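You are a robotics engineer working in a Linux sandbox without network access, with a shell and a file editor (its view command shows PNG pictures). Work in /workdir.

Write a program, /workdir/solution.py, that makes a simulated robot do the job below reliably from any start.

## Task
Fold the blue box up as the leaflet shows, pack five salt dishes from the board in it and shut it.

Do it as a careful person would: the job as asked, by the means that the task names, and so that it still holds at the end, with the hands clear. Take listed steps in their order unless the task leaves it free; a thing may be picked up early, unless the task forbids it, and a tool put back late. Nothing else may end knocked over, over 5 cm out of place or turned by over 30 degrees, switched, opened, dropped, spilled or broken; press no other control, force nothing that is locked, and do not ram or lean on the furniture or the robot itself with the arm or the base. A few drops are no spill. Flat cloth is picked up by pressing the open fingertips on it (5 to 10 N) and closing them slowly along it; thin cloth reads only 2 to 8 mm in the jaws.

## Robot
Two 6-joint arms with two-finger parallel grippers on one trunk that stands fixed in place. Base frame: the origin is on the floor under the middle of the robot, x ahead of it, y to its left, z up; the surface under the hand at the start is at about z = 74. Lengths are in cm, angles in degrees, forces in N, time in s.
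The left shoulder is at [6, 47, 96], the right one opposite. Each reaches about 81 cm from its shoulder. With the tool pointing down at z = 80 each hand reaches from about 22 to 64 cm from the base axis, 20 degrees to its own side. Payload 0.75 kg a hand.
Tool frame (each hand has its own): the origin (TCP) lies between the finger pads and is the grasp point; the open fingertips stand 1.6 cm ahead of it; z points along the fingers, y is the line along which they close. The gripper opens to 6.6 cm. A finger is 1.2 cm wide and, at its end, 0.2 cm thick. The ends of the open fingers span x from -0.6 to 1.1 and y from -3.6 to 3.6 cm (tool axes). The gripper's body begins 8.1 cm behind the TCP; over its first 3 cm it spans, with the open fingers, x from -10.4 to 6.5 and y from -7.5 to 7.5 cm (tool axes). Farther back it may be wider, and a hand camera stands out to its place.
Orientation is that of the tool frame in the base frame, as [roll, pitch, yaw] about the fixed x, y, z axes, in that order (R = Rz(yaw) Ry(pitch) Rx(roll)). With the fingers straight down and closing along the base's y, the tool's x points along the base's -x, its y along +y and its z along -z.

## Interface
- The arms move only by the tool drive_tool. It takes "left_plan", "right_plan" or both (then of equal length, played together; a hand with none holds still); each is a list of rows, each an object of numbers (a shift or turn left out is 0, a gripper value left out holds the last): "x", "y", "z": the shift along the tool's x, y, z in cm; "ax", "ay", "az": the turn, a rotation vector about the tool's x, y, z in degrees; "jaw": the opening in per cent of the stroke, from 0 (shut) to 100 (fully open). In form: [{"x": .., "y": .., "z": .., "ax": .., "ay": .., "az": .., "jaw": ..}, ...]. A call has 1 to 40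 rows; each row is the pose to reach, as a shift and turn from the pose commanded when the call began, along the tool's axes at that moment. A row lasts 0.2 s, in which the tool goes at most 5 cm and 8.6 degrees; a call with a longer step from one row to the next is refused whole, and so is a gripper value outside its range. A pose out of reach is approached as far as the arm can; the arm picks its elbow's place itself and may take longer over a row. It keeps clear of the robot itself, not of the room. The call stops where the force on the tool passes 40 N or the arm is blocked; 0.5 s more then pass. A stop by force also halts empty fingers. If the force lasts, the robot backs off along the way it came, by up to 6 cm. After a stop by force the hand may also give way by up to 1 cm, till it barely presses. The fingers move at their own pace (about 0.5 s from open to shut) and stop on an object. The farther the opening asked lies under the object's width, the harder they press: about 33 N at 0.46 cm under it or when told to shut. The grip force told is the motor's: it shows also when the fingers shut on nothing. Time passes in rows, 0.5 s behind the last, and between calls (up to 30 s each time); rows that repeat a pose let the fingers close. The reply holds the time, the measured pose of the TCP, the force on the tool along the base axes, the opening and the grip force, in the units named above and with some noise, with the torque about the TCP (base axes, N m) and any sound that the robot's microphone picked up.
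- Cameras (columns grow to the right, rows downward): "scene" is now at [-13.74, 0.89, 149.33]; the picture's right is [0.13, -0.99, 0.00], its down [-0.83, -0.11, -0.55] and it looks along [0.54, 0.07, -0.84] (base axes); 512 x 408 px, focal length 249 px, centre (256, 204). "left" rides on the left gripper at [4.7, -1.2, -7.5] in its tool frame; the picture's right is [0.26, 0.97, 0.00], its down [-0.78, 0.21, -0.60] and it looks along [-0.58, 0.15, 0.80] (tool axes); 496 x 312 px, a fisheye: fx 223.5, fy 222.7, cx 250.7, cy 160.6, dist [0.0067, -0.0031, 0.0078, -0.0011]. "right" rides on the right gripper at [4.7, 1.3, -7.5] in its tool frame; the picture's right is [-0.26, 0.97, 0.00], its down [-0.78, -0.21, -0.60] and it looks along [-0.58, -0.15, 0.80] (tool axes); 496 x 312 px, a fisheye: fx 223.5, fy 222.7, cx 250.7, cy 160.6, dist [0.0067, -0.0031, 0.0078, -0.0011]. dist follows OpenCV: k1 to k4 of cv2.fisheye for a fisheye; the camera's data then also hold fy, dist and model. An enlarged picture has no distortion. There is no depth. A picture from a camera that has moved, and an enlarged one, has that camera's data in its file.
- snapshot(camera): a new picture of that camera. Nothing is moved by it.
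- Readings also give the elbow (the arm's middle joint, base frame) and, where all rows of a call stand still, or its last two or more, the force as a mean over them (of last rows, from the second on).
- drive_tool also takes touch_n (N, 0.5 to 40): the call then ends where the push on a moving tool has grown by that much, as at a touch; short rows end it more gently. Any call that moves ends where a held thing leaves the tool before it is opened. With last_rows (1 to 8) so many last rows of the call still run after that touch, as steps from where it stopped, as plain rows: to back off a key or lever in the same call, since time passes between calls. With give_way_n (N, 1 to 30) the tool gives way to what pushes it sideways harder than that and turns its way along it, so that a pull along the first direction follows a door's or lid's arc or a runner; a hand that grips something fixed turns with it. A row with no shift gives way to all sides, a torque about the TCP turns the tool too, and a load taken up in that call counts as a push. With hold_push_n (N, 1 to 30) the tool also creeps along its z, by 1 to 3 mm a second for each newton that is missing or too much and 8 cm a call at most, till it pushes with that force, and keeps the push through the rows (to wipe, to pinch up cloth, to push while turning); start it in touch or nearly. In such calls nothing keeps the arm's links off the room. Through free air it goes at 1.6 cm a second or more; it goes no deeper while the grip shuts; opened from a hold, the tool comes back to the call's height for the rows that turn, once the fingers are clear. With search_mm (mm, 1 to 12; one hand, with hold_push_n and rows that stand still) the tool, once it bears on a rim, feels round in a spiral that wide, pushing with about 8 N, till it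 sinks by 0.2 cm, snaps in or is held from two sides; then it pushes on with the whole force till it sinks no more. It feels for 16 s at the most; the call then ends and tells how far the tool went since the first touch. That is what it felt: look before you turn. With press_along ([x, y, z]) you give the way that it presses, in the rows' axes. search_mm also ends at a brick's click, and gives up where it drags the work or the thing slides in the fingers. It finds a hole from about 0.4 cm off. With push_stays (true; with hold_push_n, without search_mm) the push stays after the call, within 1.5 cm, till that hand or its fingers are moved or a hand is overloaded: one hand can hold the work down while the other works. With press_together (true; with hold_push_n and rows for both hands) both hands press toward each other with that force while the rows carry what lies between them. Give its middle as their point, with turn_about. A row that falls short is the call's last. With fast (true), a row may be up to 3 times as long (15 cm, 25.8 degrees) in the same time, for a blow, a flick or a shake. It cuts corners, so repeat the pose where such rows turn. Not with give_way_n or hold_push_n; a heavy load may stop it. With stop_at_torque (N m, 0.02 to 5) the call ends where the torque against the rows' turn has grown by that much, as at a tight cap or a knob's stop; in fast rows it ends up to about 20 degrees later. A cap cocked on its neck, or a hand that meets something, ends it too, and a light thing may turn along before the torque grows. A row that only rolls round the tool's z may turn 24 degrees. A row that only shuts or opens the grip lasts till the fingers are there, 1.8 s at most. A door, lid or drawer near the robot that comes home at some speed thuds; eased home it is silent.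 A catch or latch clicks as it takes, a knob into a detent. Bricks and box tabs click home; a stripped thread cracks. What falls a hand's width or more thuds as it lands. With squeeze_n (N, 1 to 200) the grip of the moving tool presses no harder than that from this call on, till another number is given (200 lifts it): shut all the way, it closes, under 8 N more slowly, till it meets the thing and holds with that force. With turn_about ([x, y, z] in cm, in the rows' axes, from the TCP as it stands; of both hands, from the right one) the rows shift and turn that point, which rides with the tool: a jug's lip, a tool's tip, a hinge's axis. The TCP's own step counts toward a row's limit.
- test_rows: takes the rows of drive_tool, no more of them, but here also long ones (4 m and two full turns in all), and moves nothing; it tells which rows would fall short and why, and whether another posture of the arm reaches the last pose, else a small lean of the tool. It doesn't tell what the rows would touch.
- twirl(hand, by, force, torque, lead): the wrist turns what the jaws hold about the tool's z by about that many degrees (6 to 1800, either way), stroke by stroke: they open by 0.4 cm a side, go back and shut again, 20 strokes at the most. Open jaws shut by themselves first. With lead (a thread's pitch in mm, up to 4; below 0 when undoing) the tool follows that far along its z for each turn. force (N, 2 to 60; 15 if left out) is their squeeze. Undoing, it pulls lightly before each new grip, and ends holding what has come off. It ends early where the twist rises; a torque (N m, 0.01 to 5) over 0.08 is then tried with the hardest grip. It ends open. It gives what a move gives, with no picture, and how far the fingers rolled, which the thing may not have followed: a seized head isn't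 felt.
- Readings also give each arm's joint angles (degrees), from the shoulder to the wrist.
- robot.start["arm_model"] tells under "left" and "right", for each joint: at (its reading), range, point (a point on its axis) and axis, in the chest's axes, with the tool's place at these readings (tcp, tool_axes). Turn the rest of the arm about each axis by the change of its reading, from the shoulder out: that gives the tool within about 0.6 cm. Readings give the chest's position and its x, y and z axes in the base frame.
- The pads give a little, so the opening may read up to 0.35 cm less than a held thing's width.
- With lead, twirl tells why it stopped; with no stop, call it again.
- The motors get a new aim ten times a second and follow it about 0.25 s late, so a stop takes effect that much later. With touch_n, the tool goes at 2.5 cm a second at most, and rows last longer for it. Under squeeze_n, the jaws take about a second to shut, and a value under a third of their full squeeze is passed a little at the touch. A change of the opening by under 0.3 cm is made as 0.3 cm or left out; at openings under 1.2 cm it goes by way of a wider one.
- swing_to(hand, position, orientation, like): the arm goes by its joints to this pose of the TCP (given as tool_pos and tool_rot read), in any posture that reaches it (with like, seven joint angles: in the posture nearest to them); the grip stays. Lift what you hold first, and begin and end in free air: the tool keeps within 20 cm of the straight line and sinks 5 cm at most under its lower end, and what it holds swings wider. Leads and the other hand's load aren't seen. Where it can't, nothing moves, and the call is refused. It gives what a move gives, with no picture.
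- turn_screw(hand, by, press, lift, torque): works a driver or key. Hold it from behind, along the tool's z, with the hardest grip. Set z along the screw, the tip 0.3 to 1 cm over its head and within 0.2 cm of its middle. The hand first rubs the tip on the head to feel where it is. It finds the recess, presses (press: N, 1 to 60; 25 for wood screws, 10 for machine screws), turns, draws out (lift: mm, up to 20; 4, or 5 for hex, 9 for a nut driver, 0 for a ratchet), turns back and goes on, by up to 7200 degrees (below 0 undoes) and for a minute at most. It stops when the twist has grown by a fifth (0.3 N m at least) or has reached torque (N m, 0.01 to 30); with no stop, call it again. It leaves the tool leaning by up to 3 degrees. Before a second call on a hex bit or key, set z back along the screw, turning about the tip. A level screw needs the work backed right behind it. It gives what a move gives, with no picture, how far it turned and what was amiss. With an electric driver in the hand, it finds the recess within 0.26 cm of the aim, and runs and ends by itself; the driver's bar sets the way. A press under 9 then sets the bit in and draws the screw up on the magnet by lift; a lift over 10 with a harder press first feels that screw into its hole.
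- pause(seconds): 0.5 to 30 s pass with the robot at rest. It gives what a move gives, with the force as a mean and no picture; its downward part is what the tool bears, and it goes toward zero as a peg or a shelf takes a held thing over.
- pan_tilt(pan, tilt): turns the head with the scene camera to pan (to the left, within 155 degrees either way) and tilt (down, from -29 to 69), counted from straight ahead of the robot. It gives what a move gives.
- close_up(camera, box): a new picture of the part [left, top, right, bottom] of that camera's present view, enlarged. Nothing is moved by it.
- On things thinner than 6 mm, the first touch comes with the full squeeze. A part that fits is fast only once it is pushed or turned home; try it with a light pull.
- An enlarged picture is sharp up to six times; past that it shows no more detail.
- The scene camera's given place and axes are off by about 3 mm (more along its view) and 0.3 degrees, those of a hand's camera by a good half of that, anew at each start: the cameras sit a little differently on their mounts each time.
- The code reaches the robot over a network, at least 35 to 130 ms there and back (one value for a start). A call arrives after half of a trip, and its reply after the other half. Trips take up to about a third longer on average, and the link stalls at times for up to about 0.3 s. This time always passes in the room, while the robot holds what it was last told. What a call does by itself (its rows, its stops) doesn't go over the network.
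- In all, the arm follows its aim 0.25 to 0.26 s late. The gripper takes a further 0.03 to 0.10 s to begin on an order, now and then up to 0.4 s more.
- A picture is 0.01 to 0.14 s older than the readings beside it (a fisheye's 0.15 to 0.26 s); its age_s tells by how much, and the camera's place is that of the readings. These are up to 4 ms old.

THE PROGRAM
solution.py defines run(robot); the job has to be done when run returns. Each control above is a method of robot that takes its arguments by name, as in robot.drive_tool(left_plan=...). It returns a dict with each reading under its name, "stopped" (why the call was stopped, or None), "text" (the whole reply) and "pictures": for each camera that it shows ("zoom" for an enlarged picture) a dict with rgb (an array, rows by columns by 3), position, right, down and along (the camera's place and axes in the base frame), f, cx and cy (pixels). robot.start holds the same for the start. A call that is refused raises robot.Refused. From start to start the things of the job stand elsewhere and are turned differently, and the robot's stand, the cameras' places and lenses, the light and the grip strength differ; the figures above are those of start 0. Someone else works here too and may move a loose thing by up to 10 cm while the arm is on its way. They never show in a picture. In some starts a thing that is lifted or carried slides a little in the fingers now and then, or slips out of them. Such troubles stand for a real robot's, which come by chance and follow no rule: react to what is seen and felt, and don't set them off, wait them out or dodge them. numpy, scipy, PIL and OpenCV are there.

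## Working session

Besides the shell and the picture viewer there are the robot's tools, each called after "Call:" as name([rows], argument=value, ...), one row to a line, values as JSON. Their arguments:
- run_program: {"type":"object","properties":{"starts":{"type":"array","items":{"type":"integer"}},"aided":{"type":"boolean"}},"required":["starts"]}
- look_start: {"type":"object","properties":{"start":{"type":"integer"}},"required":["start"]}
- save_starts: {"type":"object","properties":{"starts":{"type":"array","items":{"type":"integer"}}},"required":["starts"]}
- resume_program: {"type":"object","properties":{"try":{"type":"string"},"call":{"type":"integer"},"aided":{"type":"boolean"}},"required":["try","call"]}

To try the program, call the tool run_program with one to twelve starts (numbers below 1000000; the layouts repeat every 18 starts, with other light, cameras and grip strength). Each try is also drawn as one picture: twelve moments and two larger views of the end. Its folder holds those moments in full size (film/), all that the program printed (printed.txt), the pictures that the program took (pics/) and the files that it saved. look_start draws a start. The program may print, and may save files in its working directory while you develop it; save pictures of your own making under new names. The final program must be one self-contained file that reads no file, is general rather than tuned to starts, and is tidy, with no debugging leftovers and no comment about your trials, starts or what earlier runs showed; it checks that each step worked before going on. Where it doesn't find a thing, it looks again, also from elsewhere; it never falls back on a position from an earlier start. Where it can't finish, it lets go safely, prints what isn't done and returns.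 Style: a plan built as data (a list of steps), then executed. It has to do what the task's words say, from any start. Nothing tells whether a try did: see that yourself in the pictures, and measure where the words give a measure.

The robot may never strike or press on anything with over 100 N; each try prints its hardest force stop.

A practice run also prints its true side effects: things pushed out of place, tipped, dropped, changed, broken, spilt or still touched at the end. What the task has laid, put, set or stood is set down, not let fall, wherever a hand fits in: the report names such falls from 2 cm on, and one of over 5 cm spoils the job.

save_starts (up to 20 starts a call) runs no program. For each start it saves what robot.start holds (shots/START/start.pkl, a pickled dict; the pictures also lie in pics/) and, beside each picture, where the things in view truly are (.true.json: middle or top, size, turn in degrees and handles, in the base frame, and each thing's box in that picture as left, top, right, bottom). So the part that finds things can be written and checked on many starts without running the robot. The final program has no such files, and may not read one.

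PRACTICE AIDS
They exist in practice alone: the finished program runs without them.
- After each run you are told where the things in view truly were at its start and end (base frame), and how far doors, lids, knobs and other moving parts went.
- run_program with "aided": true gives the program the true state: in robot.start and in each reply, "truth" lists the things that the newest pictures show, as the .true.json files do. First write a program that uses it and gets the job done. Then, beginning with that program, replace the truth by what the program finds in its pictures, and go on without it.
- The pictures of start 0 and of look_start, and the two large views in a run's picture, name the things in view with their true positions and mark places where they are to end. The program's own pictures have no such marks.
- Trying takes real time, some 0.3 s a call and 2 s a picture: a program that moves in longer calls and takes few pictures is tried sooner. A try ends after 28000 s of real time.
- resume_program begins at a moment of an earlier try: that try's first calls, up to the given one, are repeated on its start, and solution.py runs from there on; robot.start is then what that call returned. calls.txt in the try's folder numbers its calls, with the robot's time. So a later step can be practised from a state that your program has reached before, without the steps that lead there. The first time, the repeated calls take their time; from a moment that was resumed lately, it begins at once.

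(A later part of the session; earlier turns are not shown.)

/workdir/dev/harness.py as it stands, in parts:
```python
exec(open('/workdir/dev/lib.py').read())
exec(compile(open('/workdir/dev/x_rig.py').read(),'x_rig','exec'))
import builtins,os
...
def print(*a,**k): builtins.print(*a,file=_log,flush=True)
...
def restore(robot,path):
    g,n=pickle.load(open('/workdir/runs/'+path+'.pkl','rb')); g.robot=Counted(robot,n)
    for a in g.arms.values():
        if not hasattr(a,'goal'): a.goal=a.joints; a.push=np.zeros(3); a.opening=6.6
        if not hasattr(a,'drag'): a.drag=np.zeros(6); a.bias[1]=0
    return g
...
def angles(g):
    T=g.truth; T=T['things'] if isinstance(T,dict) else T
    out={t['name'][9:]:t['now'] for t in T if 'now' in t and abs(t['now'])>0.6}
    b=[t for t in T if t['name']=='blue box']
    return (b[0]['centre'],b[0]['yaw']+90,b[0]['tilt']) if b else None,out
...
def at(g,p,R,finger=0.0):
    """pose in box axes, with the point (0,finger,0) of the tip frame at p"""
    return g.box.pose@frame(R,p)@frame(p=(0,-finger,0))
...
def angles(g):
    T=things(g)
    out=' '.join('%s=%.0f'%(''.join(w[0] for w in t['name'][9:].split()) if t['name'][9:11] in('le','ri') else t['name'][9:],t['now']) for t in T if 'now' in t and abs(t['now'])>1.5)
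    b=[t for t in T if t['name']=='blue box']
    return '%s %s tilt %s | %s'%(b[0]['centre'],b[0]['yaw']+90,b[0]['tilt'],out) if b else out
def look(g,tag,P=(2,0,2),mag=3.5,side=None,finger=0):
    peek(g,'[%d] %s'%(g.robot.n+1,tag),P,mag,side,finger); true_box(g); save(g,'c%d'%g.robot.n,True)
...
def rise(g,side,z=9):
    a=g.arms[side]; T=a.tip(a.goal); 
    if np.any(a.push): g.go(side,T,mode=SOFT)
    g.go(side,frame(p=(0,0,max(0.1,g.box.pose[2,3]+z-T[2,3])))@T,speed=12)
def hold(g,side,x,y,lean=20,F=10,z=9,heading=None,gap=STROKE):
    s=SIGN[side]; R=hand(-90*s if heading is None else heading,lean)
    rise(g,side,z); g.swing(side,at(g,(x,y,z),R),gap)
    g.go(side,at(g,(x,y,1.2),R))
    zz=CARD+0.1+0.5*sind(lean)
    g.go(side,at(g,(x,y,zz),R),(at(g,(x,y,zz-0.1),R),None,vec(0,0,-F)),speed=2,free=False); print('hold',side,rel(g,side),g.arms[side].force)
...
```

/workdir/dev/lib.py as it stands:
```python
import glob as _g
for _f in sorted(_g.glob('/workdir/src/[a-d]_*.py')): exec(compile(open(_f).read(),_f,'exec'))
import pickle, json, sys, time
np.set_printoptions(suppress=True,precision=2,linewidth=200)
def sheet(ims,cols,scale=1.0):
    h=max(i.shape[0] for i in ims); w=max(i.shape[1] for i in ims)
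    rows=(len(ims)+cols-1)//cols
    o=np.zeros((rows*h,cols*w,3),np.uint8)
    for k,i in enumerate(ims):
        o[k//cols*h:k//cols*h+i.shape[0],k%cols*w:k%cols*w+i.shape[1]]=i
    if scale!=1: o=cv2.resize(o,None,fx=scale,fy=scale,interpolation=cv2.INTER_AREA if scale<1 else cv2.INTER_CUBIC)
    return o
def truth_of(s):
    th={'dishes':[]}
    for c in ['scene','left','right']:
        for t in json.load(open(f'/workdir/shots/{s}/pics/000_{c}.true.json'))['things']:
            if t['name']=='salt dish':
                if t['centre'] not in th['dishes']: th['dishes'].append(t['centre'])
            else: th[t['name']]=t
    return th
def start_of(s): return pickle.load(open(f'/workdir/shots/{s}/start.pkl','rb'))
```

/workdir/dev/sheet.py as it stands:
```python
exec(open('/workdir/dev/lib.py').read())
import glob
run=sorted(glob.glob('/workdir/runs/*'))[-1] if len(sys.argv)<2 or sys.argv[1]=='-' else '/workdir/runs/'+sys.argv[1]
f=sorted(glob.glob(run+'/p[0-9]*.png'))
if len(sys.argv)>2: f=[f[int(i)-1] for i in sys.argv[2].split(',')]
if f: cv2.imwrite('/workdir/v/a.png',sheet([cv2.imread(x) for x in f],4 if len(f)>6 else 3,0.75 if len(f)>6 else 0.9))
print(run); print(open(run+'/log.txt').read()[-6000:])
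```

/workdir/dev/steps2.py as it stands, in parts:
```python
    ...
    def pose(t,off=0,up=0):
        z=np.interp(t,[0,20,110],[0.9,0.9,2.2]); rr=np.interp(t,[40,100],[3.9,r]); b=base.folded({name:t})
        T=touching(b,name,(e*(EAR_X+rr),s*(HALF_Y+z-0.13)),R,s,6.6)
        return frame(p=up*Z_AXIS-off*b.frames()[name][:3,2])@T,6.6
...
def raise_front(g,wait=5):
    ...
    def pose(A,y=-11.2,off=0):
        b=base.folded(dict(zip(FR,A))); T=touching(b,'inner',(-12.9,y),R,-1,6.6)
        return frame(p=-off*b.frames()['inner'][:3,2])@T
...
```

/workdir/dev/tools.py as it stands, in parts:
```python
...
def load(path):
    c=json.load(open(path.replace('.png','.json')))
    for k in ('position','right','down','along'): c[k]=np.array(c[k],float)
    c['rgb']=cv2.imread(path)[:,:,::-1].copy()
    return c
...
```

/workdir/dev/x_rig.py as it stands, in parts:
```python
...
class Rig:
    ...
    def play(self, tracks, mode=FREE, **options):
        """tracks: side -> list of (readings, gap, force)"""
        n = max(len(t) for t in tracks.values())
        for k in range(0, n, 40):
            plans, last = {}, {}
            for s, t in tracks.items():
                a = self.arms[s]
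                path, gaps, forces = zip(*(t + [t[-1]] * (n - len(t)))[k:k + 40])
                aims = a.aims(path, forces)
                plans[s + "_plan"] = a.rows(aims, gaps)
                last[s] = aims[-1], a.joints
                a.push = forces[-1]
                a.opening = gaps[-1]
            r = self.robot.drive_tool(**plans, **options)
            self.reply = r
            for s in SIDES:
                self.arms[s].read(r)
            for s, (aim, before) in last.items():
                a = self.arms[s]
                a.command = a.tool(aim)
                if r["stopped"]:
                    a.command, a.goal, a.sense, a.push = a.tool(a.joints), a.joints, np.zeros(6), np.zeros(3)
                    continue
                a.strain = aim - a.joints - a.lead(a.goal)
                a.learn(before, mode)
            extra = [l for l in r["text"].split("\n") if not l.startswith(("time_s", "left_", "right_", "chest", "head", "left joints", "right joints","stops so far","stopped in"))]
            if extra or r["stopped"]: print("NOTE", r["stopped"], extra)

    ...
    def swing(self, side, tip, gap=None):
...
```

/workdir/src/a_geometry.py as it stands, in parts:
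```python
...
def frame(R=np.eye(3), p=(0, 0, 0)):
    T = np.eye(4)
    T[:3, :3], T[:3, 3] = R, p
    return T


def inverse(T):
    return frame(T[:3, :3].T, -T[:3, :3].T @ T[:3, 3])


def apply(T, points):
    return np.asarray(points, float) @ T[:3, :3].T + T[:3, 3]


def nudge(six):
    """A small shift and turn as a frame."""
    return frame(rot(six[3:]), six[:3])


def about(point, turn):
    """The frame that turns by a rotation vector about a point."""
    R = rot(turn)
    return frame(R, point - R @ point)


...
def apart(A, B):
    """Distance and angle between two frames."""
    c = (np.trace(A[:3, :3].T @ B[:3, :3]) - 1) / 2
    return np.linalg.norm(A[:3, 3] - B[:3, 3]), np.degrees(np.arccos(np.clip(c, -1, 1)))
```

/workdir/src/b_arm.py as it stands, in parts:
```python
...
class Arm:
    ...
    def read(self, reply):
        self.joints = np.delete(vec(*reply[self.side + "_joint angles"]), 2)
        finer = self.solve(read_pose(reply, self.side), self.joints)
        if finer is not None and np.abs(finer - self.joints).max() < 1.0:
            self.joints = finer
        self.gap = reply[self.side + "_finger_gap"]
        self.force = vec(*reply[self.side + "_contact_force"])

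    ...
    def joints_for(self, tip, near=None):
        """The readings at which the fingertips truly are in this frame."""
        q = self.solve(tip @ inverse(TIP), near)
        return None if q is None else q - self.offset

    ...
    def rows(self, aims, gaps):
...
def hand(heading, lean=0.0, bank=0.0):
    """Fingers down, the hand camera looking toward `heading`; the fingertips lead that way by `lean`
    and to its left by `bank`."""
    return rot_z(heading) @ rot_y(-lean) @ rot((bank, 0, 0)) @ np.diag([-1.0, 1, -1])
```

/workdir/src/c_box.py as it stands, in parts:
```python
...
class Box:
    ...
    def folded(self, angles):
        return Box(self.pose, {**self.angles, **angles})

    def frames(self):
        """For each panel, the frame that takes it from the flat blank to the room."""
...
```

Call:
resume_program(try="032_start8", call=197, aided=true)

```text
start 8: the program ran to its end; ended at 324 s after 37 calls; force stops 0; side effects: gift box is still touched; gift box front is still touched; picture: runs/037_start8/film.png
truly, at the start (base frame, cm): blue box middle [35.4, -13.8, 74.1], turned -86.0 degrees; salt dish middle [46.4, 22.6, 76.4], turned -100.0 degrees; blue box inside top [35.6, -13.8, 74.3], turned -86.0 degrees; salt dish middle [33.2, 17.3, 76.4], turned -100.0 degrees; salt dish middle [38.5, 24.0, 76.4], turned -100.0 degrees; salt dish middle [41.1, 15.8, 76.4], turned -100.0 degrees; salt dish middle [30.6, 25.5, 76.4], turned -100.0 degrees; board middle [37.8, 20.3, 74.6], turned -100.0 degrees; blue box left side middle [34.2, 1.3, 74.1], turned to 0.0 degrees (shut 90.0, open 0.0); blue box left back ear middle [42.3, 1.9, 74.1], turned to 0.0 degrees (shut 90.0, open 0.0); blue box left front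 ear middle [26.0, 0.6, 74.1], turned to 0.0 degrees (shut 90.0, open 0.0); blue box back wall middle [43.5, -13.1, 74.1], turned to -0.0 degrees (shut 90.0, open 0.0); blue box front wall middle [27.3, -14.4, 74.1], turned to -0.0 degrees (shut 90.0, open 0.0); blue box wall top middle [25.0, -14.6, 74.1], turned to -0.0 degrees (shut 90.0, open 0.0); blue box inner wall middle [22.8, -14.8, 74.1], turned to 0.0 degrees (shut 90.0, open 0.0); blue box left lid wing middle [50.3, 1.6, 74.1], turned to 0.0 degrees (shut 90.0, open 0.0)
truly, at the end (base frame, cm): blue box middle [36.5, -15.5, 74.1], turned -84.0 degrees; salt dish middle [46.4, 22.6, 76.4], turned -100.0 degrees; blue box inside top [36.7, -15.5, 74.3], turned -84.0 degrees; salt dish middle [33.2, 17.3, 76.4], turned -100.0 degrees; salt dish middle [38.5, 24.0, 76.4], turned -100.0 degrees; salt dish middle [41.1, 15.8, 76.4], turned -100.0 degrees; salt dish middle [30.6, 25.5, 76.4], turned -100.0 degrees; blue box front wall middle [28.4, -16.3, 74.1], turned to 0.0 degrees (shut 90.0, open 0.0); blue box left front ear middle [29.2, -5.0, 76.6], turned to 81.2 degrees (shut 90.0, open 0.0); blue box wall top middle [26.1, -16.6, 74.1], turned to 0.0 degrees (shut 90.0, open 0.0); blue box inner wall middle [23.9, -16.8, 74.2], turned to 0.0 degrees (shut 90.0, open 0.0); blue box back wall middle [44.6, -14.7, 74.1], turned to 0.1 degrees (shut 90.0, open 0.0); blue box right front ear middle [31.5, -26.9, 76.3], turned to 84.0 degrees (shut 90.0, open 0.0); blue box left side middle [35.1, -2.0, 76.1], turned to 77.4 degrees (shut 90.0, open 0.0); blue box left back ear middle [41.4, -3.6, 76.5], turned to 82.6 degrees (shut 90.0, open 0.0); blue box right side middle [37.8, -28.7, 76.1], turned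 to 86.0 degrees (shut 90.0, open 0.0)
truly, parts that move: blue box left side turns from 90 (shut) to 0 (open) degrees: 0 at the start, 0 to 88.1 on the way, 77.4 at the end; blue box left back ear turns from 90 (shut) to 0 (open) degrees: 0 at the start, 0 to 82.7 on the way, 82.6 at the end; blue box left front ear turns from 90 (shut) to 0 (open) degrees: 0 at the start, 0 to 118.1 on the way, 81.2 at the end; blue box back wall turns from 90 (shut) to 0 (open) degrees: -0 at the start, -0 to 1 on the way, 0.1 at the end; blue box front wall turns from 90 (shut) to 0 (open) degrees: -0 at the start, -0 to 0.2 on the way, 0 at the end; blue box wall top turns from 90 (shut) to 0 (open) degrees: -0 at the start, -0 to -0 on the way, 0 at the end; blue box inner wall turns from 90 (shut) to 0 (open) degrees: 0 at the start, 0 to 0 on the way, 0 at the end; blue box left lid wing turns from 90 (shut) to 0 (open) degrees: 0 at the start, 0 to 0 on the way, 0 at the end
```

```bash
cd /workdir; python3 dev/sheet.py
```

```text
/workdir/runs/037_start8
[198] start [35.6, -13.7, 74.1] 4.0 tilt 0 | ls=83 rbe=90 lfe=81 lbe=83 rs=80
[208] grip [35.6, -13.7, 74.1] 4.0 tilt 0 | rs=80 rbe=90 rfe=84 lfe=81 ls=83 [ -0.09 -13.4    1.5 ] [ 4.3 -1.   8.8] 0.21
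[211] pitch [35.8, -13.7, 75.5] 4.0 tilt 4 | rs=79 rbe=90 rfe=84 lfe=81 ls=83 [  0.21 -13.34   3.29] [13.9  6.4 -8.3] 0.21
[215] under [35.7, -14.1, 75.5] 5.0 tilt 4 | rs=80 rbe=90 rfe=84 lfe=81 ls=83 [-12.77  11.46   0.11] [-7.3 18.4  3.3] 6.59
[219] let go [35.9, -14.8, 74.3] 7.0 tilt 1 | lfe=81 rs=86 rfe=84 rbe=90 ls=83
hold right [-3.16  0.88  0.32] [ 6.4  6.3 18. ]
[224] held [36.0, -14.9, 74.1] 7.0 tilt 0 | lfe=81 rfe=84 ls=83 lbe=83 rs=86
NOTE None ["left hand out of reach, approached as far as the arm can: row 3 (row 3: the arm would meet the robot's body; short by 0.4 cm and 0.0 degrees)"]
 [0.0, -0.0, -0.0] [0.0, -0.0, -0.0] [0.0, 0.0, 0.0]
[232] up [36.5, -15.6, 74.1] 6.0 tilt 0 | lfe=118 ls=88 rfe=84 lbe=83 rs=86 [-6.5  10.83  3.06] [-23.1  25.4  15.8] 6.59
[234] rel [36.5, -15.5, 74.1] 6.0 tilt 0 | lfe=81 rfe=84 ls=77 lbe=83 rs=86
```

View /workdir/v/a.png

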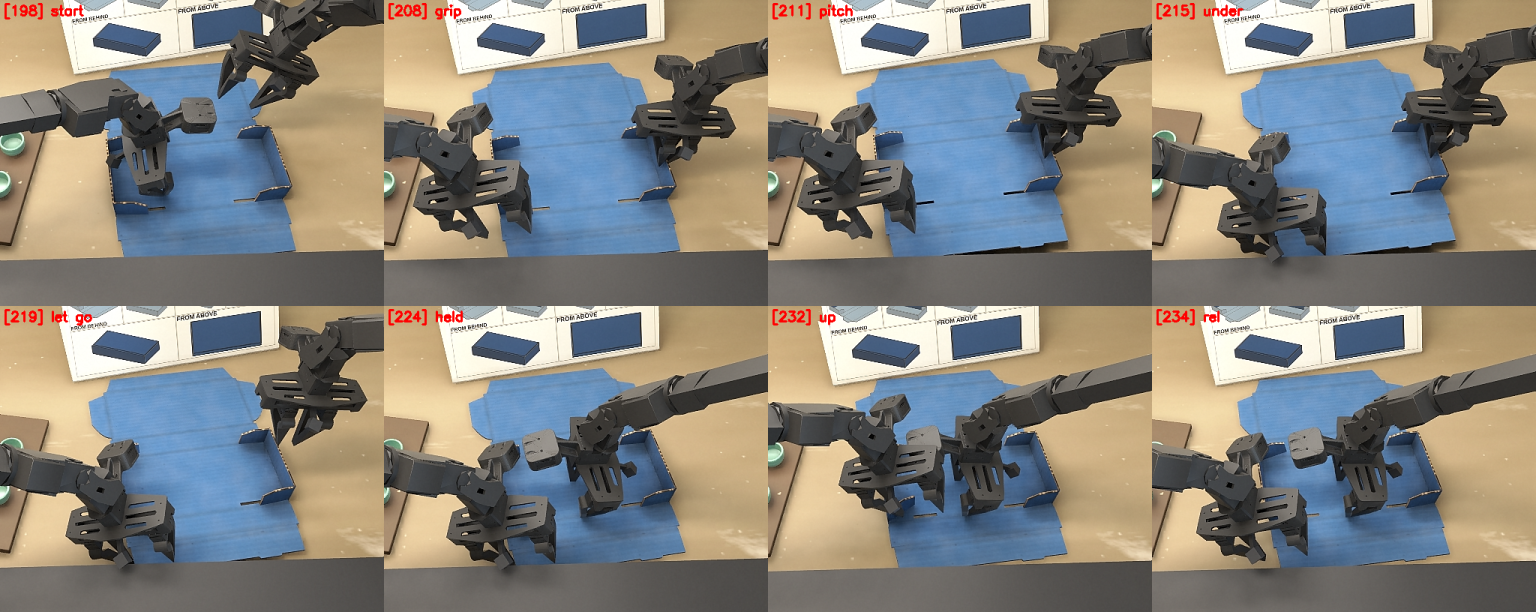

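```bash
cd /workdir; cat >> dev/steps2.py <<'E'
def grip_wall(g,side,wall,x=0,z=1.2,lean=0):
    s=SIGN[wall]; t=g.box.angles[wall+' side']; R=rot((-s*(90-t),0,0))@hand(0,lean)
    P=apply(inverse(g.box.pose)@g.box.frames()[wall+' side'],(x,s*(HALF_Y+z),CARD/2))
    rise(g,side,9); g.swing(side,frame(p=(0,0,7))@at(g,P,R),2.5); g.go(side,frame(p=(0,0,3.5))@at(g,P,R),fine=1); g.go(side,at(g,P,R),speed=5,fine=1)
    g.go(side,(at(g,P,R),0),mode=SOFT,hold=2); return at(g,P,R)
def rock(g,T,X,degs,lift=0.2,side='right',wait=5):
    base=g.box.folded({}); f=lambda d: frame(p=(0,0,lift*min(1,abs(d)/10)))@about(apply(base.pose,(X,0,0)),d*base.pose[:3,1])@T
    d0=0
    for d in degs:
        g.go(side,*[f(u) for u in np.linspace(d0,d,4)[1:]],speed=5,mode=STIFF); d0=d
        if d==degs[-1]: g.robot.pause(seconds=wait)
        look(g,'pitch %d'%d,side=side,mag=3); print(g.arms[side].strain); g.box.pose=base.pose
    g.go(side,*[f(u) for u in np.linspace(d0,0,8)[1:]],speed=5,mode=STIFF); look(g,'back',side=side)
E
cat > solution.py <<'E'
import sys; sys.path.insert(0,'/workdir/dev')
from steps2 import *
def run(robot):
    g=restore(robot,'032_start8/c197')
    rise(g,'left',9); R=hand(-15,0,-30); g.swing('left',at(g,(0,24,12),R,3.3),6.6)
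    T=grip_wall(g,'right','right',-2.5,lean=-22); look(g,'grip',side='right')
    rock(g,T,-HALF_X,(-15,-30,-45))
    g.go('right',(T,2.5),mode=SOFT); rise(g,'right',9); look(g,'let go')
E
```

```text
(no output)
```

Call:
resume_program(try="032_start8", call=197, aided=true)

```text
start 8: the program ran to its end; ended at 309 s after 22 calls; force stops 0; side effects: none; picture: runs/038_start8/film.png
truly, at the start (base frame, cm): blue box middle [35.4, -13.8, 74.1], turned -86.0 degrees; salt dish middle [46.4, 22.6, 76.4], turned -100.0 degrees; blue box inside top [35.6, -13.8, 74.3], turned -86.0 degrees; salt dish middle [33.2, 17.3, 76.4], turned -100.0 degrees; salt dish middle [38.5, 24.0, 76.4], turned -100.0 degrees; salt dish middle [41.1, 15.8, 76.4], turned -100.0 degrees; salt dish middle [30.6, 25.5, 76.4], turned -100.0 degrees; board middle [37.8, 20.3, 74.6], turned -100.0 degrees; blue box left side middle [34.2, 1.3, 74.1], turned to 0.0 degrees (shut 90.0, open 0.0); blue box left back ear middle [42.3, 1.9, 74.1], turned to 0.0 degrees (shut 90.0, open 0.0); blue box left front ear middle [26.0, 0.6, 74.1], turned to 0.0 degrees (shut 90.0, open 0.0); blue box back wall middle [43.5, -13.1, 74.1], turned to -0.0 degrees (shut 90.0, open 0.0); blue box front wall middle [27.3, -14.4, 74.1], turned to -0.0 degrees (shut 90.0, open 0.0); blue box wall top middle [25.0, -14.6, 74.1], turned to -0.0 degrees (shut 90.0, open 0.0); blue box inner wall middle [22.8, -14.8, 74.1], turned to 0.0 degrees (shut 90.0, open 0.0); blue box left lid wing middle [50.3, 1.6, 74.1], turned to 0.0 degrees (shut 90.0, open 0.0)
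truly, at the end (base frame, cm): blue box middle [34.9, -13.7, 74.1], turned -84.0 degrees; blue box inside top [35.1, -13.6, 74.3], turned -84.0 degrees; salt dish middle [33.2, 17.3, 76.4], turned -100.0 degrees; salt dish middle [38.5, 24.0, 76.4], turned -100.0 degrees; salt dish middle [41.1, 15.8, 76.4], turned -100.0 degrees; salt dish middle [30.6, 25.5, 76.4], turned -100.0 degrees; blue box right side middle [36.3, -27.1, 76.1], turned to 80.2 degrees (shut 90.0, open 0.0); blue box right front ear middle [30.0, -25.3, 76.5], turned to 83.8 degrees (shut 90.0, open 0.0); blue box right back ear middle [41.9, -24.3, 76.4], turned to 89.7 degrees (shut 90.0, open 0.0); blue box left side middle [33.5, -0.4, 76.1], turned to 83.4 degrees (shut 90.0, open 0.0); blue box left back ear middle [39.8, -1.9, 76.3], turned to 82.6 degrees (shut 90.0, open 0.0); blue box front wall middle [26.8, -14.5, 74.2], turned to 0.9 degrees (shut 90.0, open 0.0); blue box left front ear middle [27.6, -3.4, 76.4], turned to 80.9 degrees (shut 90.0, open 0.0); blue box wall top middle [24.5, -14.7, 74.2], turned to 1.3 degrees (shut 90.0, open 0.0); board middle [37.8, 20.3, 74.6], turned -100.0 degrees; blue box back wall middle [43.0, -12.8, 74.1], turned to -0.0 degrees (shut 90.0, open 0.0)
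truly, parts that move: blue box left side turns from 90 (shut) to 0 (open) degrees: 0 at the start, 0 to 83.4 on the way, 83.4 at the end; blue box left back ear turns from 90 (shut) to 0 (open) degrees: 0 at the start, 0 to 82.7 on the way, 82.6 at the end; blue box left front ear turns from 90 (shut) to 0 (open) degrees: 0 at the start, 0 to 81.2 on the way, 80.9 at the end; blue box back wall turns from 90 (shut) to 0 (open) degrees: -0 at the start, -0.2 to 0.7 on the way, -0 at the end; blue box front wall turns from 90 (shut) to 0 (open) degrees: -0 at the start, -0 to 8.1 on the way, 0.9 at the end; blue box wall top turns from 90 (shut) to 0 (open) degrees: -0 at the start, -0 to 4.1 on the way, 1.3 at the end; blue box inner wall turns from 90 (shut) to 0 (open) degrees: 0 at the start, 0 to 3.3 on the way, 1.4 at the end; blue box left lid wing turns from 90 (shut) to 0 (open) degrees: 0 at the start, 0 to 0 on the way, 0 at the end
```

```bash
cd /workdir; python3 dev/sheet.py
```

```text
/workdir/runs/038_start8
[207] grip [35.7, -13.8, 74.2] 4.0 tilt 0 | rs=80 rfe=84 rbe=90 ls=83 [ -2.54 -13.38   1.25] [ 8.2  2.9 -3.7] 0.21
[209] pitch -15 [35.6, -13.7, 76.1] 4.0 tilt 13 | rs=81 rfe=84 rbe=90 ls=83 front wall=6 lbe=83 wall top=3 inner wall=2 [ -2.83 -13.25   2.49] [14.4  6.2 -7.5] 0.21
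[ 0.29 -0.2   0.58 -0.15 -0.7  -0.09]
[211] pitch -30 [34.7, -13.6, 77.1] 5.0 tilt 18 | rs=81 rfe=84 rbe=90 ls=83 lbe=83 front wall=8 wall top=4 inner wall=3 [ -3.68 -13.15   3.25] [12.7  6.2 -7.1] 0.21
[ 0.13  0.05  0.31 -0.77 -0.62  0.08]
[214] pitch -45 [33.3, -13.8, 77.5] 7.0 tilt 20 | rs=82 rfe=84 rbe=90 lbe=83 ls=83 front wall=8 wall top=4 inner wall=3 [ -4.36 -13.28   3.61] [11.2  7.  -6.4] 0.21
[  1.15  -0.28   1.11 -21.73   0.09  21.2 ]
[216] back [34.9, -13.7, 74.2] 6.0 tilt 1 | rs=80 rfe=84 rbe=90 ls=83 lbe=83 [ -3.01 -13.17   1.32] [-13.5  -3.9   7. ] 0.21
[219] let go [34.9, -13.7, 74.1] 6.0 tilt 0 | rs=80 rfe=84 rbe=90 ls=83 lbe=83 lfe=81
```

View /workdir/v/a.png

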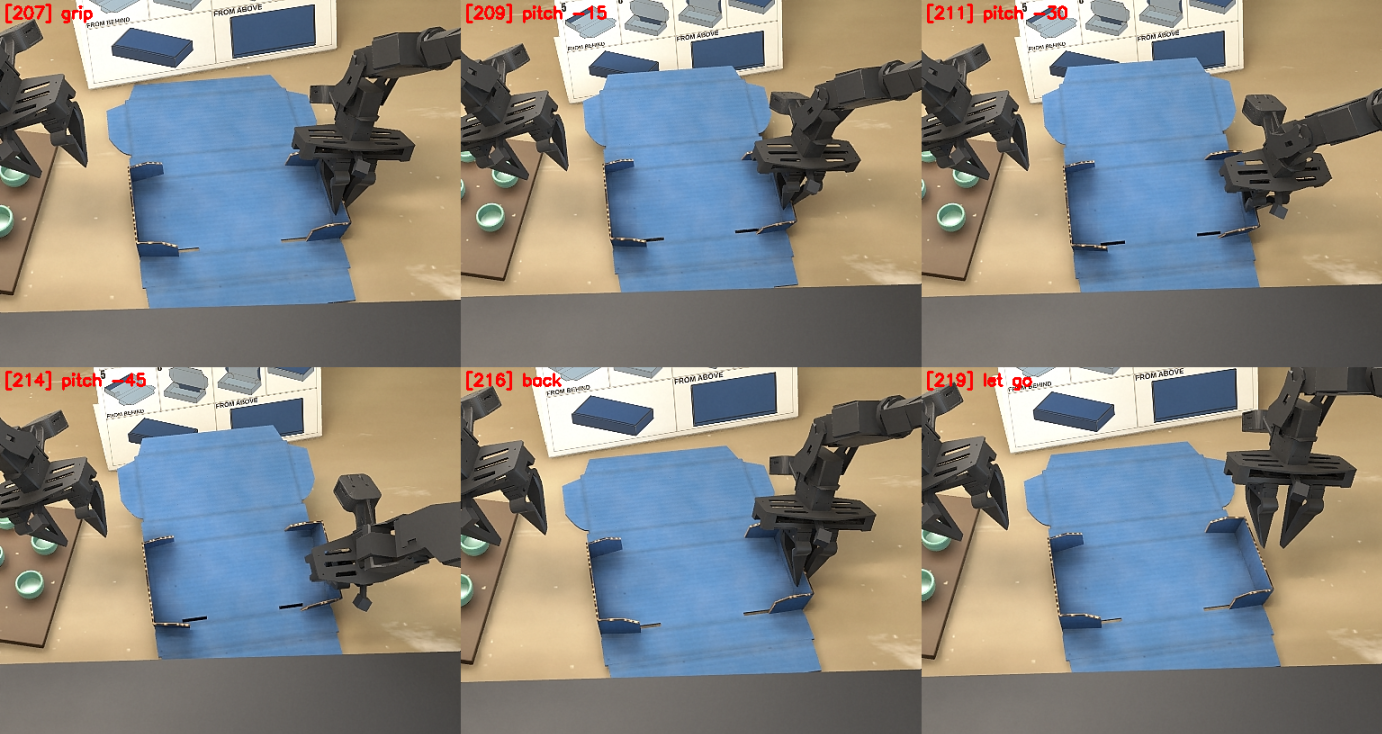

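```bash
cd /workdir; cat >> dev/steps2.py <<'E'
def rock(g,T,X,degs,lift=0.0,side='right',wait=5,share=0.6):
    base=g.box.folded({})
    def f(d):
        P=about(apply(base.pose,(X,0,0)),d*base.pose[:3,1])@T
        return frame(rot(share*d*base.pose[:3,1])@T[:3,:3],P[:3,3]+(0,0,lift*min(1,abs(d)/10)))
    d0=0
    for d in degs:
        g.go(side,*[f(u) for u in np.linspace(d0,d,4)[1:]],speed=5,mode=STIFF); d0=d
        if d==degs[-1]: g.robot.pause(seconds=wait)
        look(g,'pitch %d'%d,side=side,mag=3); print(g.arms[side].strain); g.box.pose=base.pose
    g.go(side,*[f(u) for u in np.linspace(d0,0,8)[1:]],speed=5,mode=STIFF); look(g,'back',side=side)
E
cat > solution.py <<'E'
import sys; sys.path.insert(0,'/workdir/dev')
from steps2 import *
def run(robot):
    g=restore(robot,'032_start8/c197')
    hold(g,'left',-9.2,5,lean=10,F=12,gap=0,heading=-90)
    T=grip_wall(g,'right','right',2.5,lean=-15); look(g,'grip',side='right')
    rock(g,T,-HALF_X,(-20,-35,-50))
    g.go('right',(T,2.5),mode=SOFT); rise(g,'right',9); rise(g,'left',9); look(g,'let go')
E
```

```text
(no output)
```

Call:
resume_program(try="032_start8", call=197, aided=true)

```text
start 8: the program crashed; ended at 283 s after 4 calls; force stops 0; side effects: none; picture: runs/039_start8/film.png
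truly, at the start (base frame, cm): blue box middle [35.4, -13.8, 74.1], turned -86.0 degrees; salt dish middle [46.4, 22.6, 76.4], turned -100.0 degrees; blue box inside top [35.6, -13.8, 74.3], turned -86.0 degrees; salt dish middle [33.2, 17.3, 76.4], turned -100.0 degrees; salt dish middle [38.5, 24.0, 76.4], turned -100.0 degrees; salt dish middle [41.1, 15.8, 76.4], turned -100.0 degrees; salt dish middle [30.6, 25.5, 76.4], turned -100.0 degrees; board middle [37.8, 20.3, 74.6], turned -100.0 degrees; blue box left side middle [34.2, 1.3, 74.1], turned to 0.0 degrees (shut 90.0, open 0.0); blue box left back ear middle [42.3, 1.9, 74.1], turned to 0.0 degrees (shut 90.0, open 0.0); blue box left front ear middle [26.0, 0.6, 74.1], turned to 0.0 degrees (shut 90.0, open 0.0); blue box back wall middle [43.5, -13.1, 74.1], turned to -0.0 degrees (shut 90.0, open 0.0); blue box front wall middle [27.3, -14.4, 74.1], turned to -0.0 degrees (shut 90.0, open 0.0); blue box wall top middle [25.0, -14.6, 74.1], turned to -0.0 degrees (shut 90.0, open 0.0); blue box inner wall middle [22.8, -14.8, 74.1], turned to 0.0 degrees (shut 90.0, open 0.0); blue box left lid wing middle [50.3, 1.6, 74.1], turned to 0.0 degrees (shut 90.0, open 0.0)
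truly, at the end (base frame, cm): blue box middle [35.6, -13.7, 74.1], turned -86.0 degrees; salt dish middle [46.4, 22.6, 76.4], turned -100.0 degrees; blue box inside top [35.8, -13.7, 74.3], turned -86.0 degrees; salt dish middle [33.2, 17.3, 76.4], turned -100.0 degrees; salt dish middle [38.5, 24.0, 76.4], turned -100.0 degrees; salt dish middle [41.1, 15.8, 76.4], turned -100.0 degrees; salt dish middle [30.6, 25.5, 76.4], turned -100.0 degrees; blue box right back ear middle [42.3, -24.5, 76.4], turned to 89.8 degrees (shut 90.0, open 0.0); blue box left front ear middle [28.6, -3.2, 76.4], turned to 81.2 degrees (shut 90.0, open 0.0); blue box front wall middle [27.5, -14.3, 74.2], turned to 0.0 degrees (shut 90.0, open 0.0); blue box wall top middle [25.2, -14.5, 74.2], turned to -0.0 degrees (shut 90.0, open 0.0); blue box inner wall middle [23.0, -14.7, 74.2], turned to -0.0 degrees (shut 90.0, open 0.0); blue box right side middle [36.7, -27.1, 76.1], turned to 80.5 degrees (shut 90.0, open 0.0); blue box back wall middle [43.7, -13.1, 74.2], turned to 0.0 degrees (shut 90.0, open 0.0); blue box right lid wing middle [52.7, -26.6, 74.2], turned to -0.0 degrees (shut 90.0, open 0.0); blue box lid middle [51.3, -12.5, 74.2], turned to -0.1 degrees (shut 90.0, open 0.0)
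truly, parts that move: blue box left side turns from 90 (shut) to 0 (open) degrees: 0 at the start, 0 to 83.4 on the way, 83.4 at the end; blue box left back ear turns from 90 (shut) to 0 (open) degrees: 0 at the start, 0 to 82.7 on the way, 82.7 at the end; blue box left front ear turns from 90 (shut) to 0 (open) degrees: 0 at the start, 0 to 81.2 on the way, 81.2 at the end; blue box back wall turns from 90 (shut) to 0 (open) degrees: -0 at the start, -0 to 0.1 on the way, 0 at the end; blue box front wall turns from 90 (shut) to 0 (open) degrees: -0 at the start, -0 to -0 on the way, 0 at the end; blue box wall top turns from 90 (shut) to 0 (open) degrees: -0 at the start, -0 to -0 on the way, -0 at the end; blue box inner wall turns from 90 (shut) to 0 (open) degrees: 0 at the start, 0 to 0 on the way, -0 at the end; blue box left lid wing turns from 90 (shut) to 0 (open) degrees: 0 at the start, 0 to 0 on the way, 0 at the end
Traceback (most recent call last):
  File "solution.py", line 5, in run
    hold(g,'left',-9.2,5,lean=10,F=12,gap=0,heading=-90)
    ~~~~^^^^^^^^^^^^^^^^^^^^^^^^^^^^^^^^^^^^^^^^^^^^^^^^
  File "/workdir/dev/harness.py", line 98, in hold
    g.go(side,at(g,(x,y,1.2),R))
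    ~~~~^^^^^^^^^^^^^^^^^^^^^^^^
  File "x_rig", line 56, in go
    """pose in box axes, with the point (0,finger,0) of the tip frame at p"""
        ^^^^^^^^^^^^^^^^^^^^^^^^^^^^^^^^^^^^^^^^^^^^^^^^
  File "x_rig", line 20, in play
    return g
    
  File "/workdir/dev/harness.py", line 11, in call
    s.n+=1; return f(**kw)
                   ~^^^^^^
Refused: row 1 steps farther than a row can; nothing moved
```

```bash
cd /workdir; python3 dev/sheet.py
```

```text
/workdir/runs/039_start8
```

View /workdir/v/a.png

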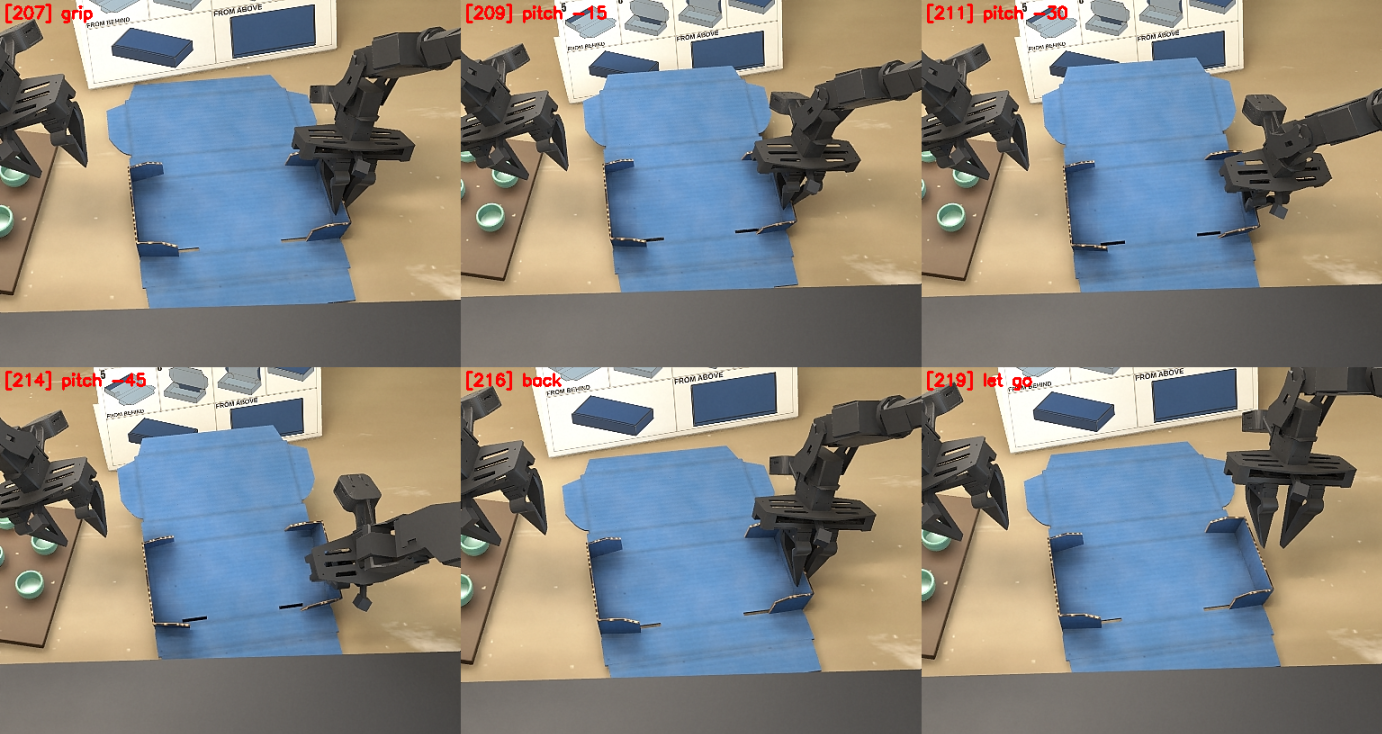

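```bash
cd /workdir; cat runs/039_start8/calls.txt | tail -5 | cut -c1-300; cd /tmp; python3 - <<'E'
import sys; sys.path.insert(0,'/workdir/dev')
from steps2 import *
import builtins
g,n=pickle.load(open('/workdir/runs/032_start8/c197.pkl','rb'))
a=g.arms['left']; builtins.print(a.goal,a.joints,a.bias,a.drag)
for z in (9,7,1.2): builtins.print(a.joints_for(at(g,(-9.2,5,z),hand(-90,10))))
E
```

```text
196 279.0 s drive_tool
197 279.0 s close_up
198 280.2 s drive_tool
199 281.6 s drive_tool
200 283.3 s drive_tool
[ 59.76  59.31  52.96  10.46  50.41 -34.67] [ 59.63  59.    53.63  10.56  50.22 -34.68] [ 0.01 -0.55  0.67  0.42 -0.6  -0.1 ] [-0.03 -0.13  0.09  0.06 -0.02  0.05]
[ 69.72  50.89  50.66   1.75  68.89 -18.42]
[ 69.72  52.16  52.1    1.81  66.17 -18.57]
[ 69.72  57.07  54.02   2.    59.36 -18.99]
```

```bash
cd /tmp; cat /workdir/runs/039_start8/log.txt /workdir/runs/039_start8/printed.txt | head -5; python3 - <<'E'
import sys; sys.path.insert(0,'/workdir/dev')
from steps2 import *
import builtins
g,n=pickle.load(open('/workdir/runs/032_start8/c197.pkl','rb'))
a=g.arms['left']
class F:
    def drive_tool(s,**k):
        builtins.print([np.round(list(r.values()),1) for r in k['left_plan'][:2]],len(k['left_plan'])); return {'stopped':None,'text':'time_s'}
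g.robot=F()
for b in g.arms.values(): b.read=(lambda b:lambda r:setattr(b,'joints',b.goal))(b)
hold(g,'left',-9.2,5,lean=10,F=12,gap=0,heading=-90)
E
```

```text
Traceback (most recent call last):
[array([ -1. ,   0.4,  -0.9,  -0.9,  -1.2,   0.4, 100. ]), array([ -1.5,   0.6,  -1.5,  -1.3,  -2.2,   0.5, 100. ])] 3
[array([ -2.3,   0.5,  -4.5,  -1.2,  -2.3,  -0.1, 100. ]), array([ -2.9,   0.5,  -6.5,  -1.2,  -2.3,  -0.1, 100. ])] 4
[array([ 0.5, -1.7,  0.4,  0.8,  2.5, -0.3,  0. ]), array([ 0.4, -3.2,  0.4,  1. ,  4.1, -0.4,  0. ])] 6
[array([ 1.8, -0.4,  4.9,  0.9,  2.9,  0.3,  0. ]), array([ 2.2, -0.6,  6.8,  1.3,  2.8,  0.2,  0. ])] 4
[array([ 0.1, -0. ,  0.4,  0. , -0. ,  0. ,  0. ]), array([ 0.1, -0. ,  0.7,  0. , -0. ,  0. ,  0. ])] 5
```

```bash
cd /workdir; python3 - <<'E'
s=open('dev/x_rig.py').read()
s=s.replace('''        for k in range(0, n, 40):
            plans, last = {}, {}''','''        for k in range(0, n, 36):
            plans, last = {}, {}''').replace("[k:k + 40])","[k:k + 36])")
s=s.replace('''                plans[s + "_plan"] = a.rows(aims, gaps)
''','''                rows = a.rows(aims, gaps)
                plans[s + "_plan"] = rows
''')
s=s.replace('''            r = self.robot.drive_tool(**plans, **options)''','''            K=("x","y","z","ax","ay","az"); i=0
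            while i<len(next(iter(plans.values()))):
                V={s:[vec(*[p[j][c] for c in K]) if j>=0 else np.zeros(6) for j in (i-1,i)] for s,p in plans.items()}
                if any(d>4.8 or t>8.3 for d,t in (apart(nudge(u),nudge(v)) for u,v in V.values())):
                    for s,p in plans.items(): p.insert(i,{**p[i],**dict(zip(K,map(float,(V[s][0]+V[s][1])/2)))})
                else: i+=1
            r = self.robot.drive_tool(**plans, **options)''')
open('dev/x_rig.py','w').write(s)
s=open('dev/sheet.py').read()
s=s.replace("if f: cv2","if not f: cv2.imwrite('/workdir/v/a.png',np.zeros((8,8,3),np.uint8))\nif f: cv2")
open('dev/sheet.py','w').write(s)
E
```

```text
(no output)
```

Call:
resume_program(try="032_start8", call=197, aided=true)

```text
start 8: the program ran to its end; ended at 312 s after 27 calls; force stops 0; side effects: none; picture: runs/040_start8/film.png
truly, at the start (base frame, cm): blue box middle [35.4, -13.8, 74.1], turned -86.0 degrees; salt dish middle [46.4, 22.6, 76.4], turned -100.0 degrees; blue box inside top [35.6, -13.8, 74.3], turned -86.0 degrees; salt dish middle [33.2, 17.3, 76.4], turned -100.0 degrees; salt dish middle [38.5, 24.0, 76.4], turned -100.0 degrees; salt dish middle [41.1, 15.8, 76.4], turned -100.0 degrees; salt dish middle [30.6, 25.5, 76.4], turned -100.0 degrees; board middle [37.8, 20.3, 74.6], turned -100.0 degrees; blue box left side middle [34.2, 1.3, 74.1], turned to 0.0 degrees (shut 90.0, open 0.0); blue box left back ear middle [42.3, 1.9, 74.1], turned to 0.0 degrees (shut 90.0, open 0.0); blue box left front ear middle [26.0, 0.6, 74.1], turned to 0.0 degrees (shut 90.0, open 0.0); blue box back wall middle [43.5, -13.1, 74.1], turned to -0.0 degrees (shut 90.0, open 0.0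); blue box front wall middle [27.3, -14.4, 74.1], turned to -0.0 degrees (shut 90.0, open 0.0); blue box wall top middle [25.0, -14.6, 74.1], turned to -0.0 degrees (shut 90.0, open 0.0); blue box inner wall middle [22.8, -14.8, 74.1], turned to 0.0 degrees (shut 90.0, open 0.0); blue box left lid wing middle [50.3, 1.6, 74.1], turned to 0.0 degrees (shut 90.0, open 0.0)
truly, at the end (base frame, cm): blue box middle [35.5, -13.7, 74.2], turned -86.0 degrees; blue box inside top [35.7, -13.7, 74.3], turned -86.0 degrees; salt dish middle [33.2, 17.3, 76.4], turned -100.0 degrees; salt dish middle [41.1, 15.8, 76.4], turned -100.0 degrees; salt dish middle [30.6, 25.5, 76.4], turned -100.0 degrees; blue box right back ear middle [42.1, -24.5, 76.4], turned to 89.7 degrees (shut 90.0, open 0.0); blue box right side middle [36.5, -27.1, 76.1], turned to 80.6 degrees (shut 90.0, open 0.0); blue box left front ear middle [28.6, -3.2, 76.4], turned to 80.8 degrees (shut 90.0, open 0.0); blue box wall top middle [25.2, -14.4, 74.4], turned to 1.4 degrees (shut 90.0, open 0.0); blue box front wall middle [27.4, -14.3, 74.3], turned to 3.9 degrees (shut 90.0, open 0.0); blue box inner wall middle [22.9, -14.6, 74.7], turned to 1.4 degrees (shut 90.0, open 0.0); blue box right front ear middle [30.2, -25.2, 76.5], turned to 83.6 degrees (shut 90.0, open 0.0); blue box left side middle [34.6, -0.4, 76.1], turned to 83.4 degrees (shut 90.0, open 0.0); blue box right lid wing middle [52.5, -26.6, 74.2], turned to -0.0 degrees (shut 90.0, open 0.0); blue box back wall middle [43.6, -13.1, 74.2], turned to -0.1 degrees (shut 90.0, open 0.0); blue box left back ear middle [40.8, -2.1, 76.3], turned to 82.7 degrees (shut 90.0, open 0.0)
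truly, parts that move: blue box left side turns from 90 (shut) to 0 (open) degrees: 0 at the start, 0 to 83.4 on the way, 83.4 at the end; blue box left back ear turns from 90 (shut) to 0 (open) degrees: 0 at the start, 0 to 82.7 on the way, 82.7 at the end; blue box left front ear turns from 90 (shut) to 0 (open) degrees: 0 at the start, 0 to 81.2 on the way, 80.8 at the end; blue box back wall turns from 90 (shut) to 0 (open) degrees: -0 at the start, -0.1 to 0.1 on the way, -0.1 at the end; blue box front wall turns from 90 (shut) to 0 (open) degrees: -0 at the start, -0.1 to 17.8 on the way, 3.9 at the end; blue box wall top turns from 90 (shut) to 0 (open) degrees: -0 at the start, -0 to 13.5 on the way, 1.4 at the end; blue box inner wall turns from 90 (shut) to 0 (open) degrees: 0 at the start, 0 to 5.7 on the way, 1.4 at the end; blue box left lid wing turns from 90 (shut) to 0 (open) degrees: 0 at the start, 0 to 0 on the way, 0 at the end
```

```bash
cd /workdir; python3 dev/sheet.py
```

```text
/workdir/runs/040_start8
hold left [-9.17  4.95  0.27] [-1.3  6.5 13.8]
[210] grip [35.6, -13.7, 74.2] 4.0 tilt 0 | rs=80 rbe=90 lfe=81 rfe=84 ls=83 [  2.55 -13.29   1.3 ] [12.   6.6 -1.9] 0.21
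[212] pitch -20 [35.2, -13.9, 76.0] 4.0 tilt 14 | rs=81 rbe=90 front wall=8 wall top=6 lfe=81 rfe=84 ls=83 [  1.55 -13.5    3.74] [ 16.8   5.2 -12.1] 0.21
[ 0.33 -0.77  0.15 -0.2   0.14  0.29]
[214] pitch -35 [34.6, -14.0, 77.8] 3.0 tilt 26 | rs=81 rbe=90 front wall=12 wall top=11 lfe=81 inner wall=3 rfe=84 ls=83 [  0.3  -13.59   5.94] [ 18.4   4.3 -11.1] 0.21
[ 0.44 -0.19  0.07  0.04 -0.05  0.17]
[217] pitch -50 [33.6, -14.3, 79.1] 1.0 tilt 37 | rs=80 rbe=90 front wall=18 wall top=14 lfe=81 inner wall=6 rfe=84 ls=83 [ -1.4  -13.83   7.45] [ 17.6   2.  -10.3] 0.21
[ 0.87  0.08 -0.19  0.01  0.12 -0.16]
[219] back [35.5, -13.7, 74.3] 4.0 tilt 2 | rs=81 rbe=90 front wall=2 wall top=2 lfe=81 rfe=84 ls=83 [  2.34 -13.26   1.59] [-15.8  -6.5   6.9] 0.21
[224] let go [35.5, -13.7, 74.2] 4.0 tilt 0 | rbe=90 rs=81 lfe=81 front wall=4 rfe=84 ls=83
```

View /workdir/v/a.png

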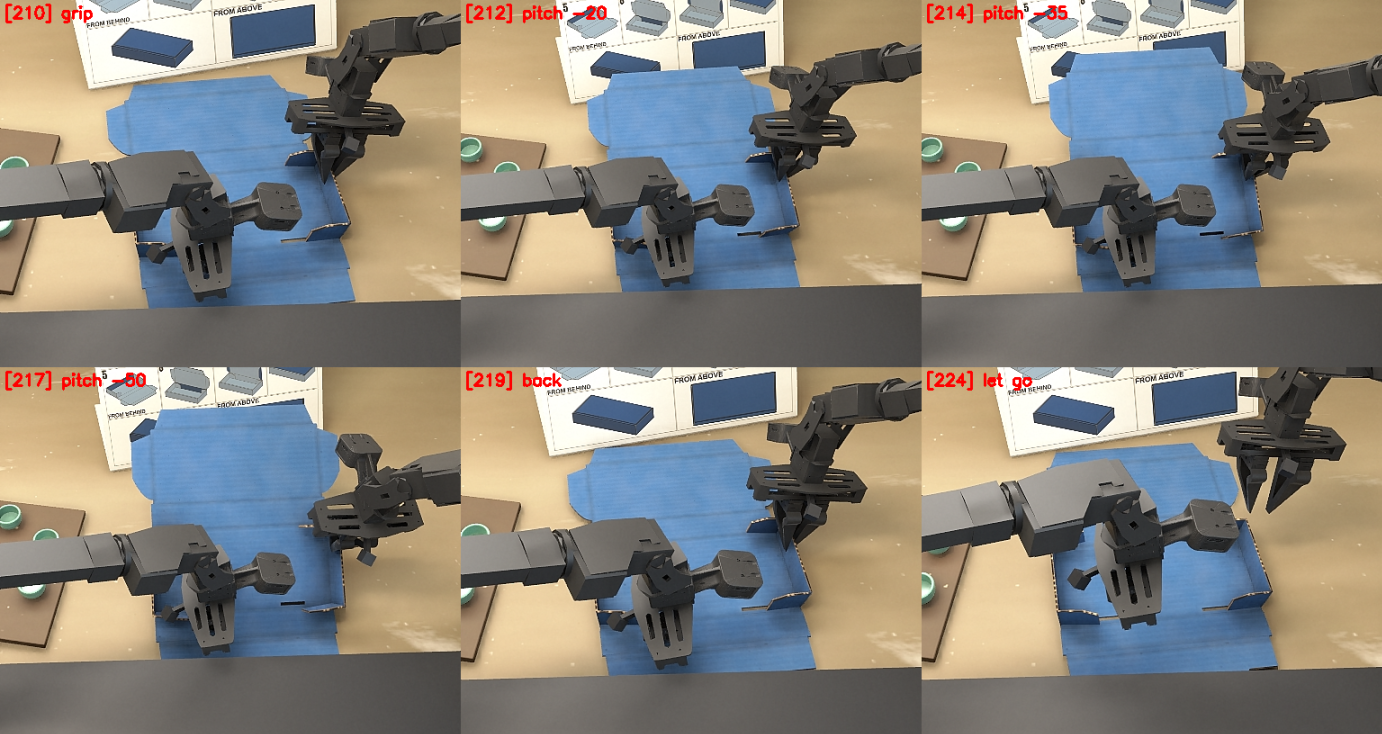

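```bash
cd /workdir; cat > solution.py <<'E'
import sys; sys.path.insert(0,'/workdir/dev')
from steps2 import *
def run(robot):
    g=restore(robot,'032_start8/c197')
    hold(g,'left',-7.3,4,lean=10,F=15,gap=0,heading=-90)
    T=grip_wall(g,'right','right',2.5,lean=-15)
    rock(g,T,-HALF_X,(-30,-50))
    g.go('right',(T,2.5),mode=SOFT); rise(g,'right',9); rise(g,'left',9)
    hold(g,'left',-2,3,lean=15,F=14); look(g,'let go')
    g.swing('right',at(g,(-11,-14,9),hand(15,0,30)),6.6)
    raise_front(g)
E
```

```text
(no output)
```

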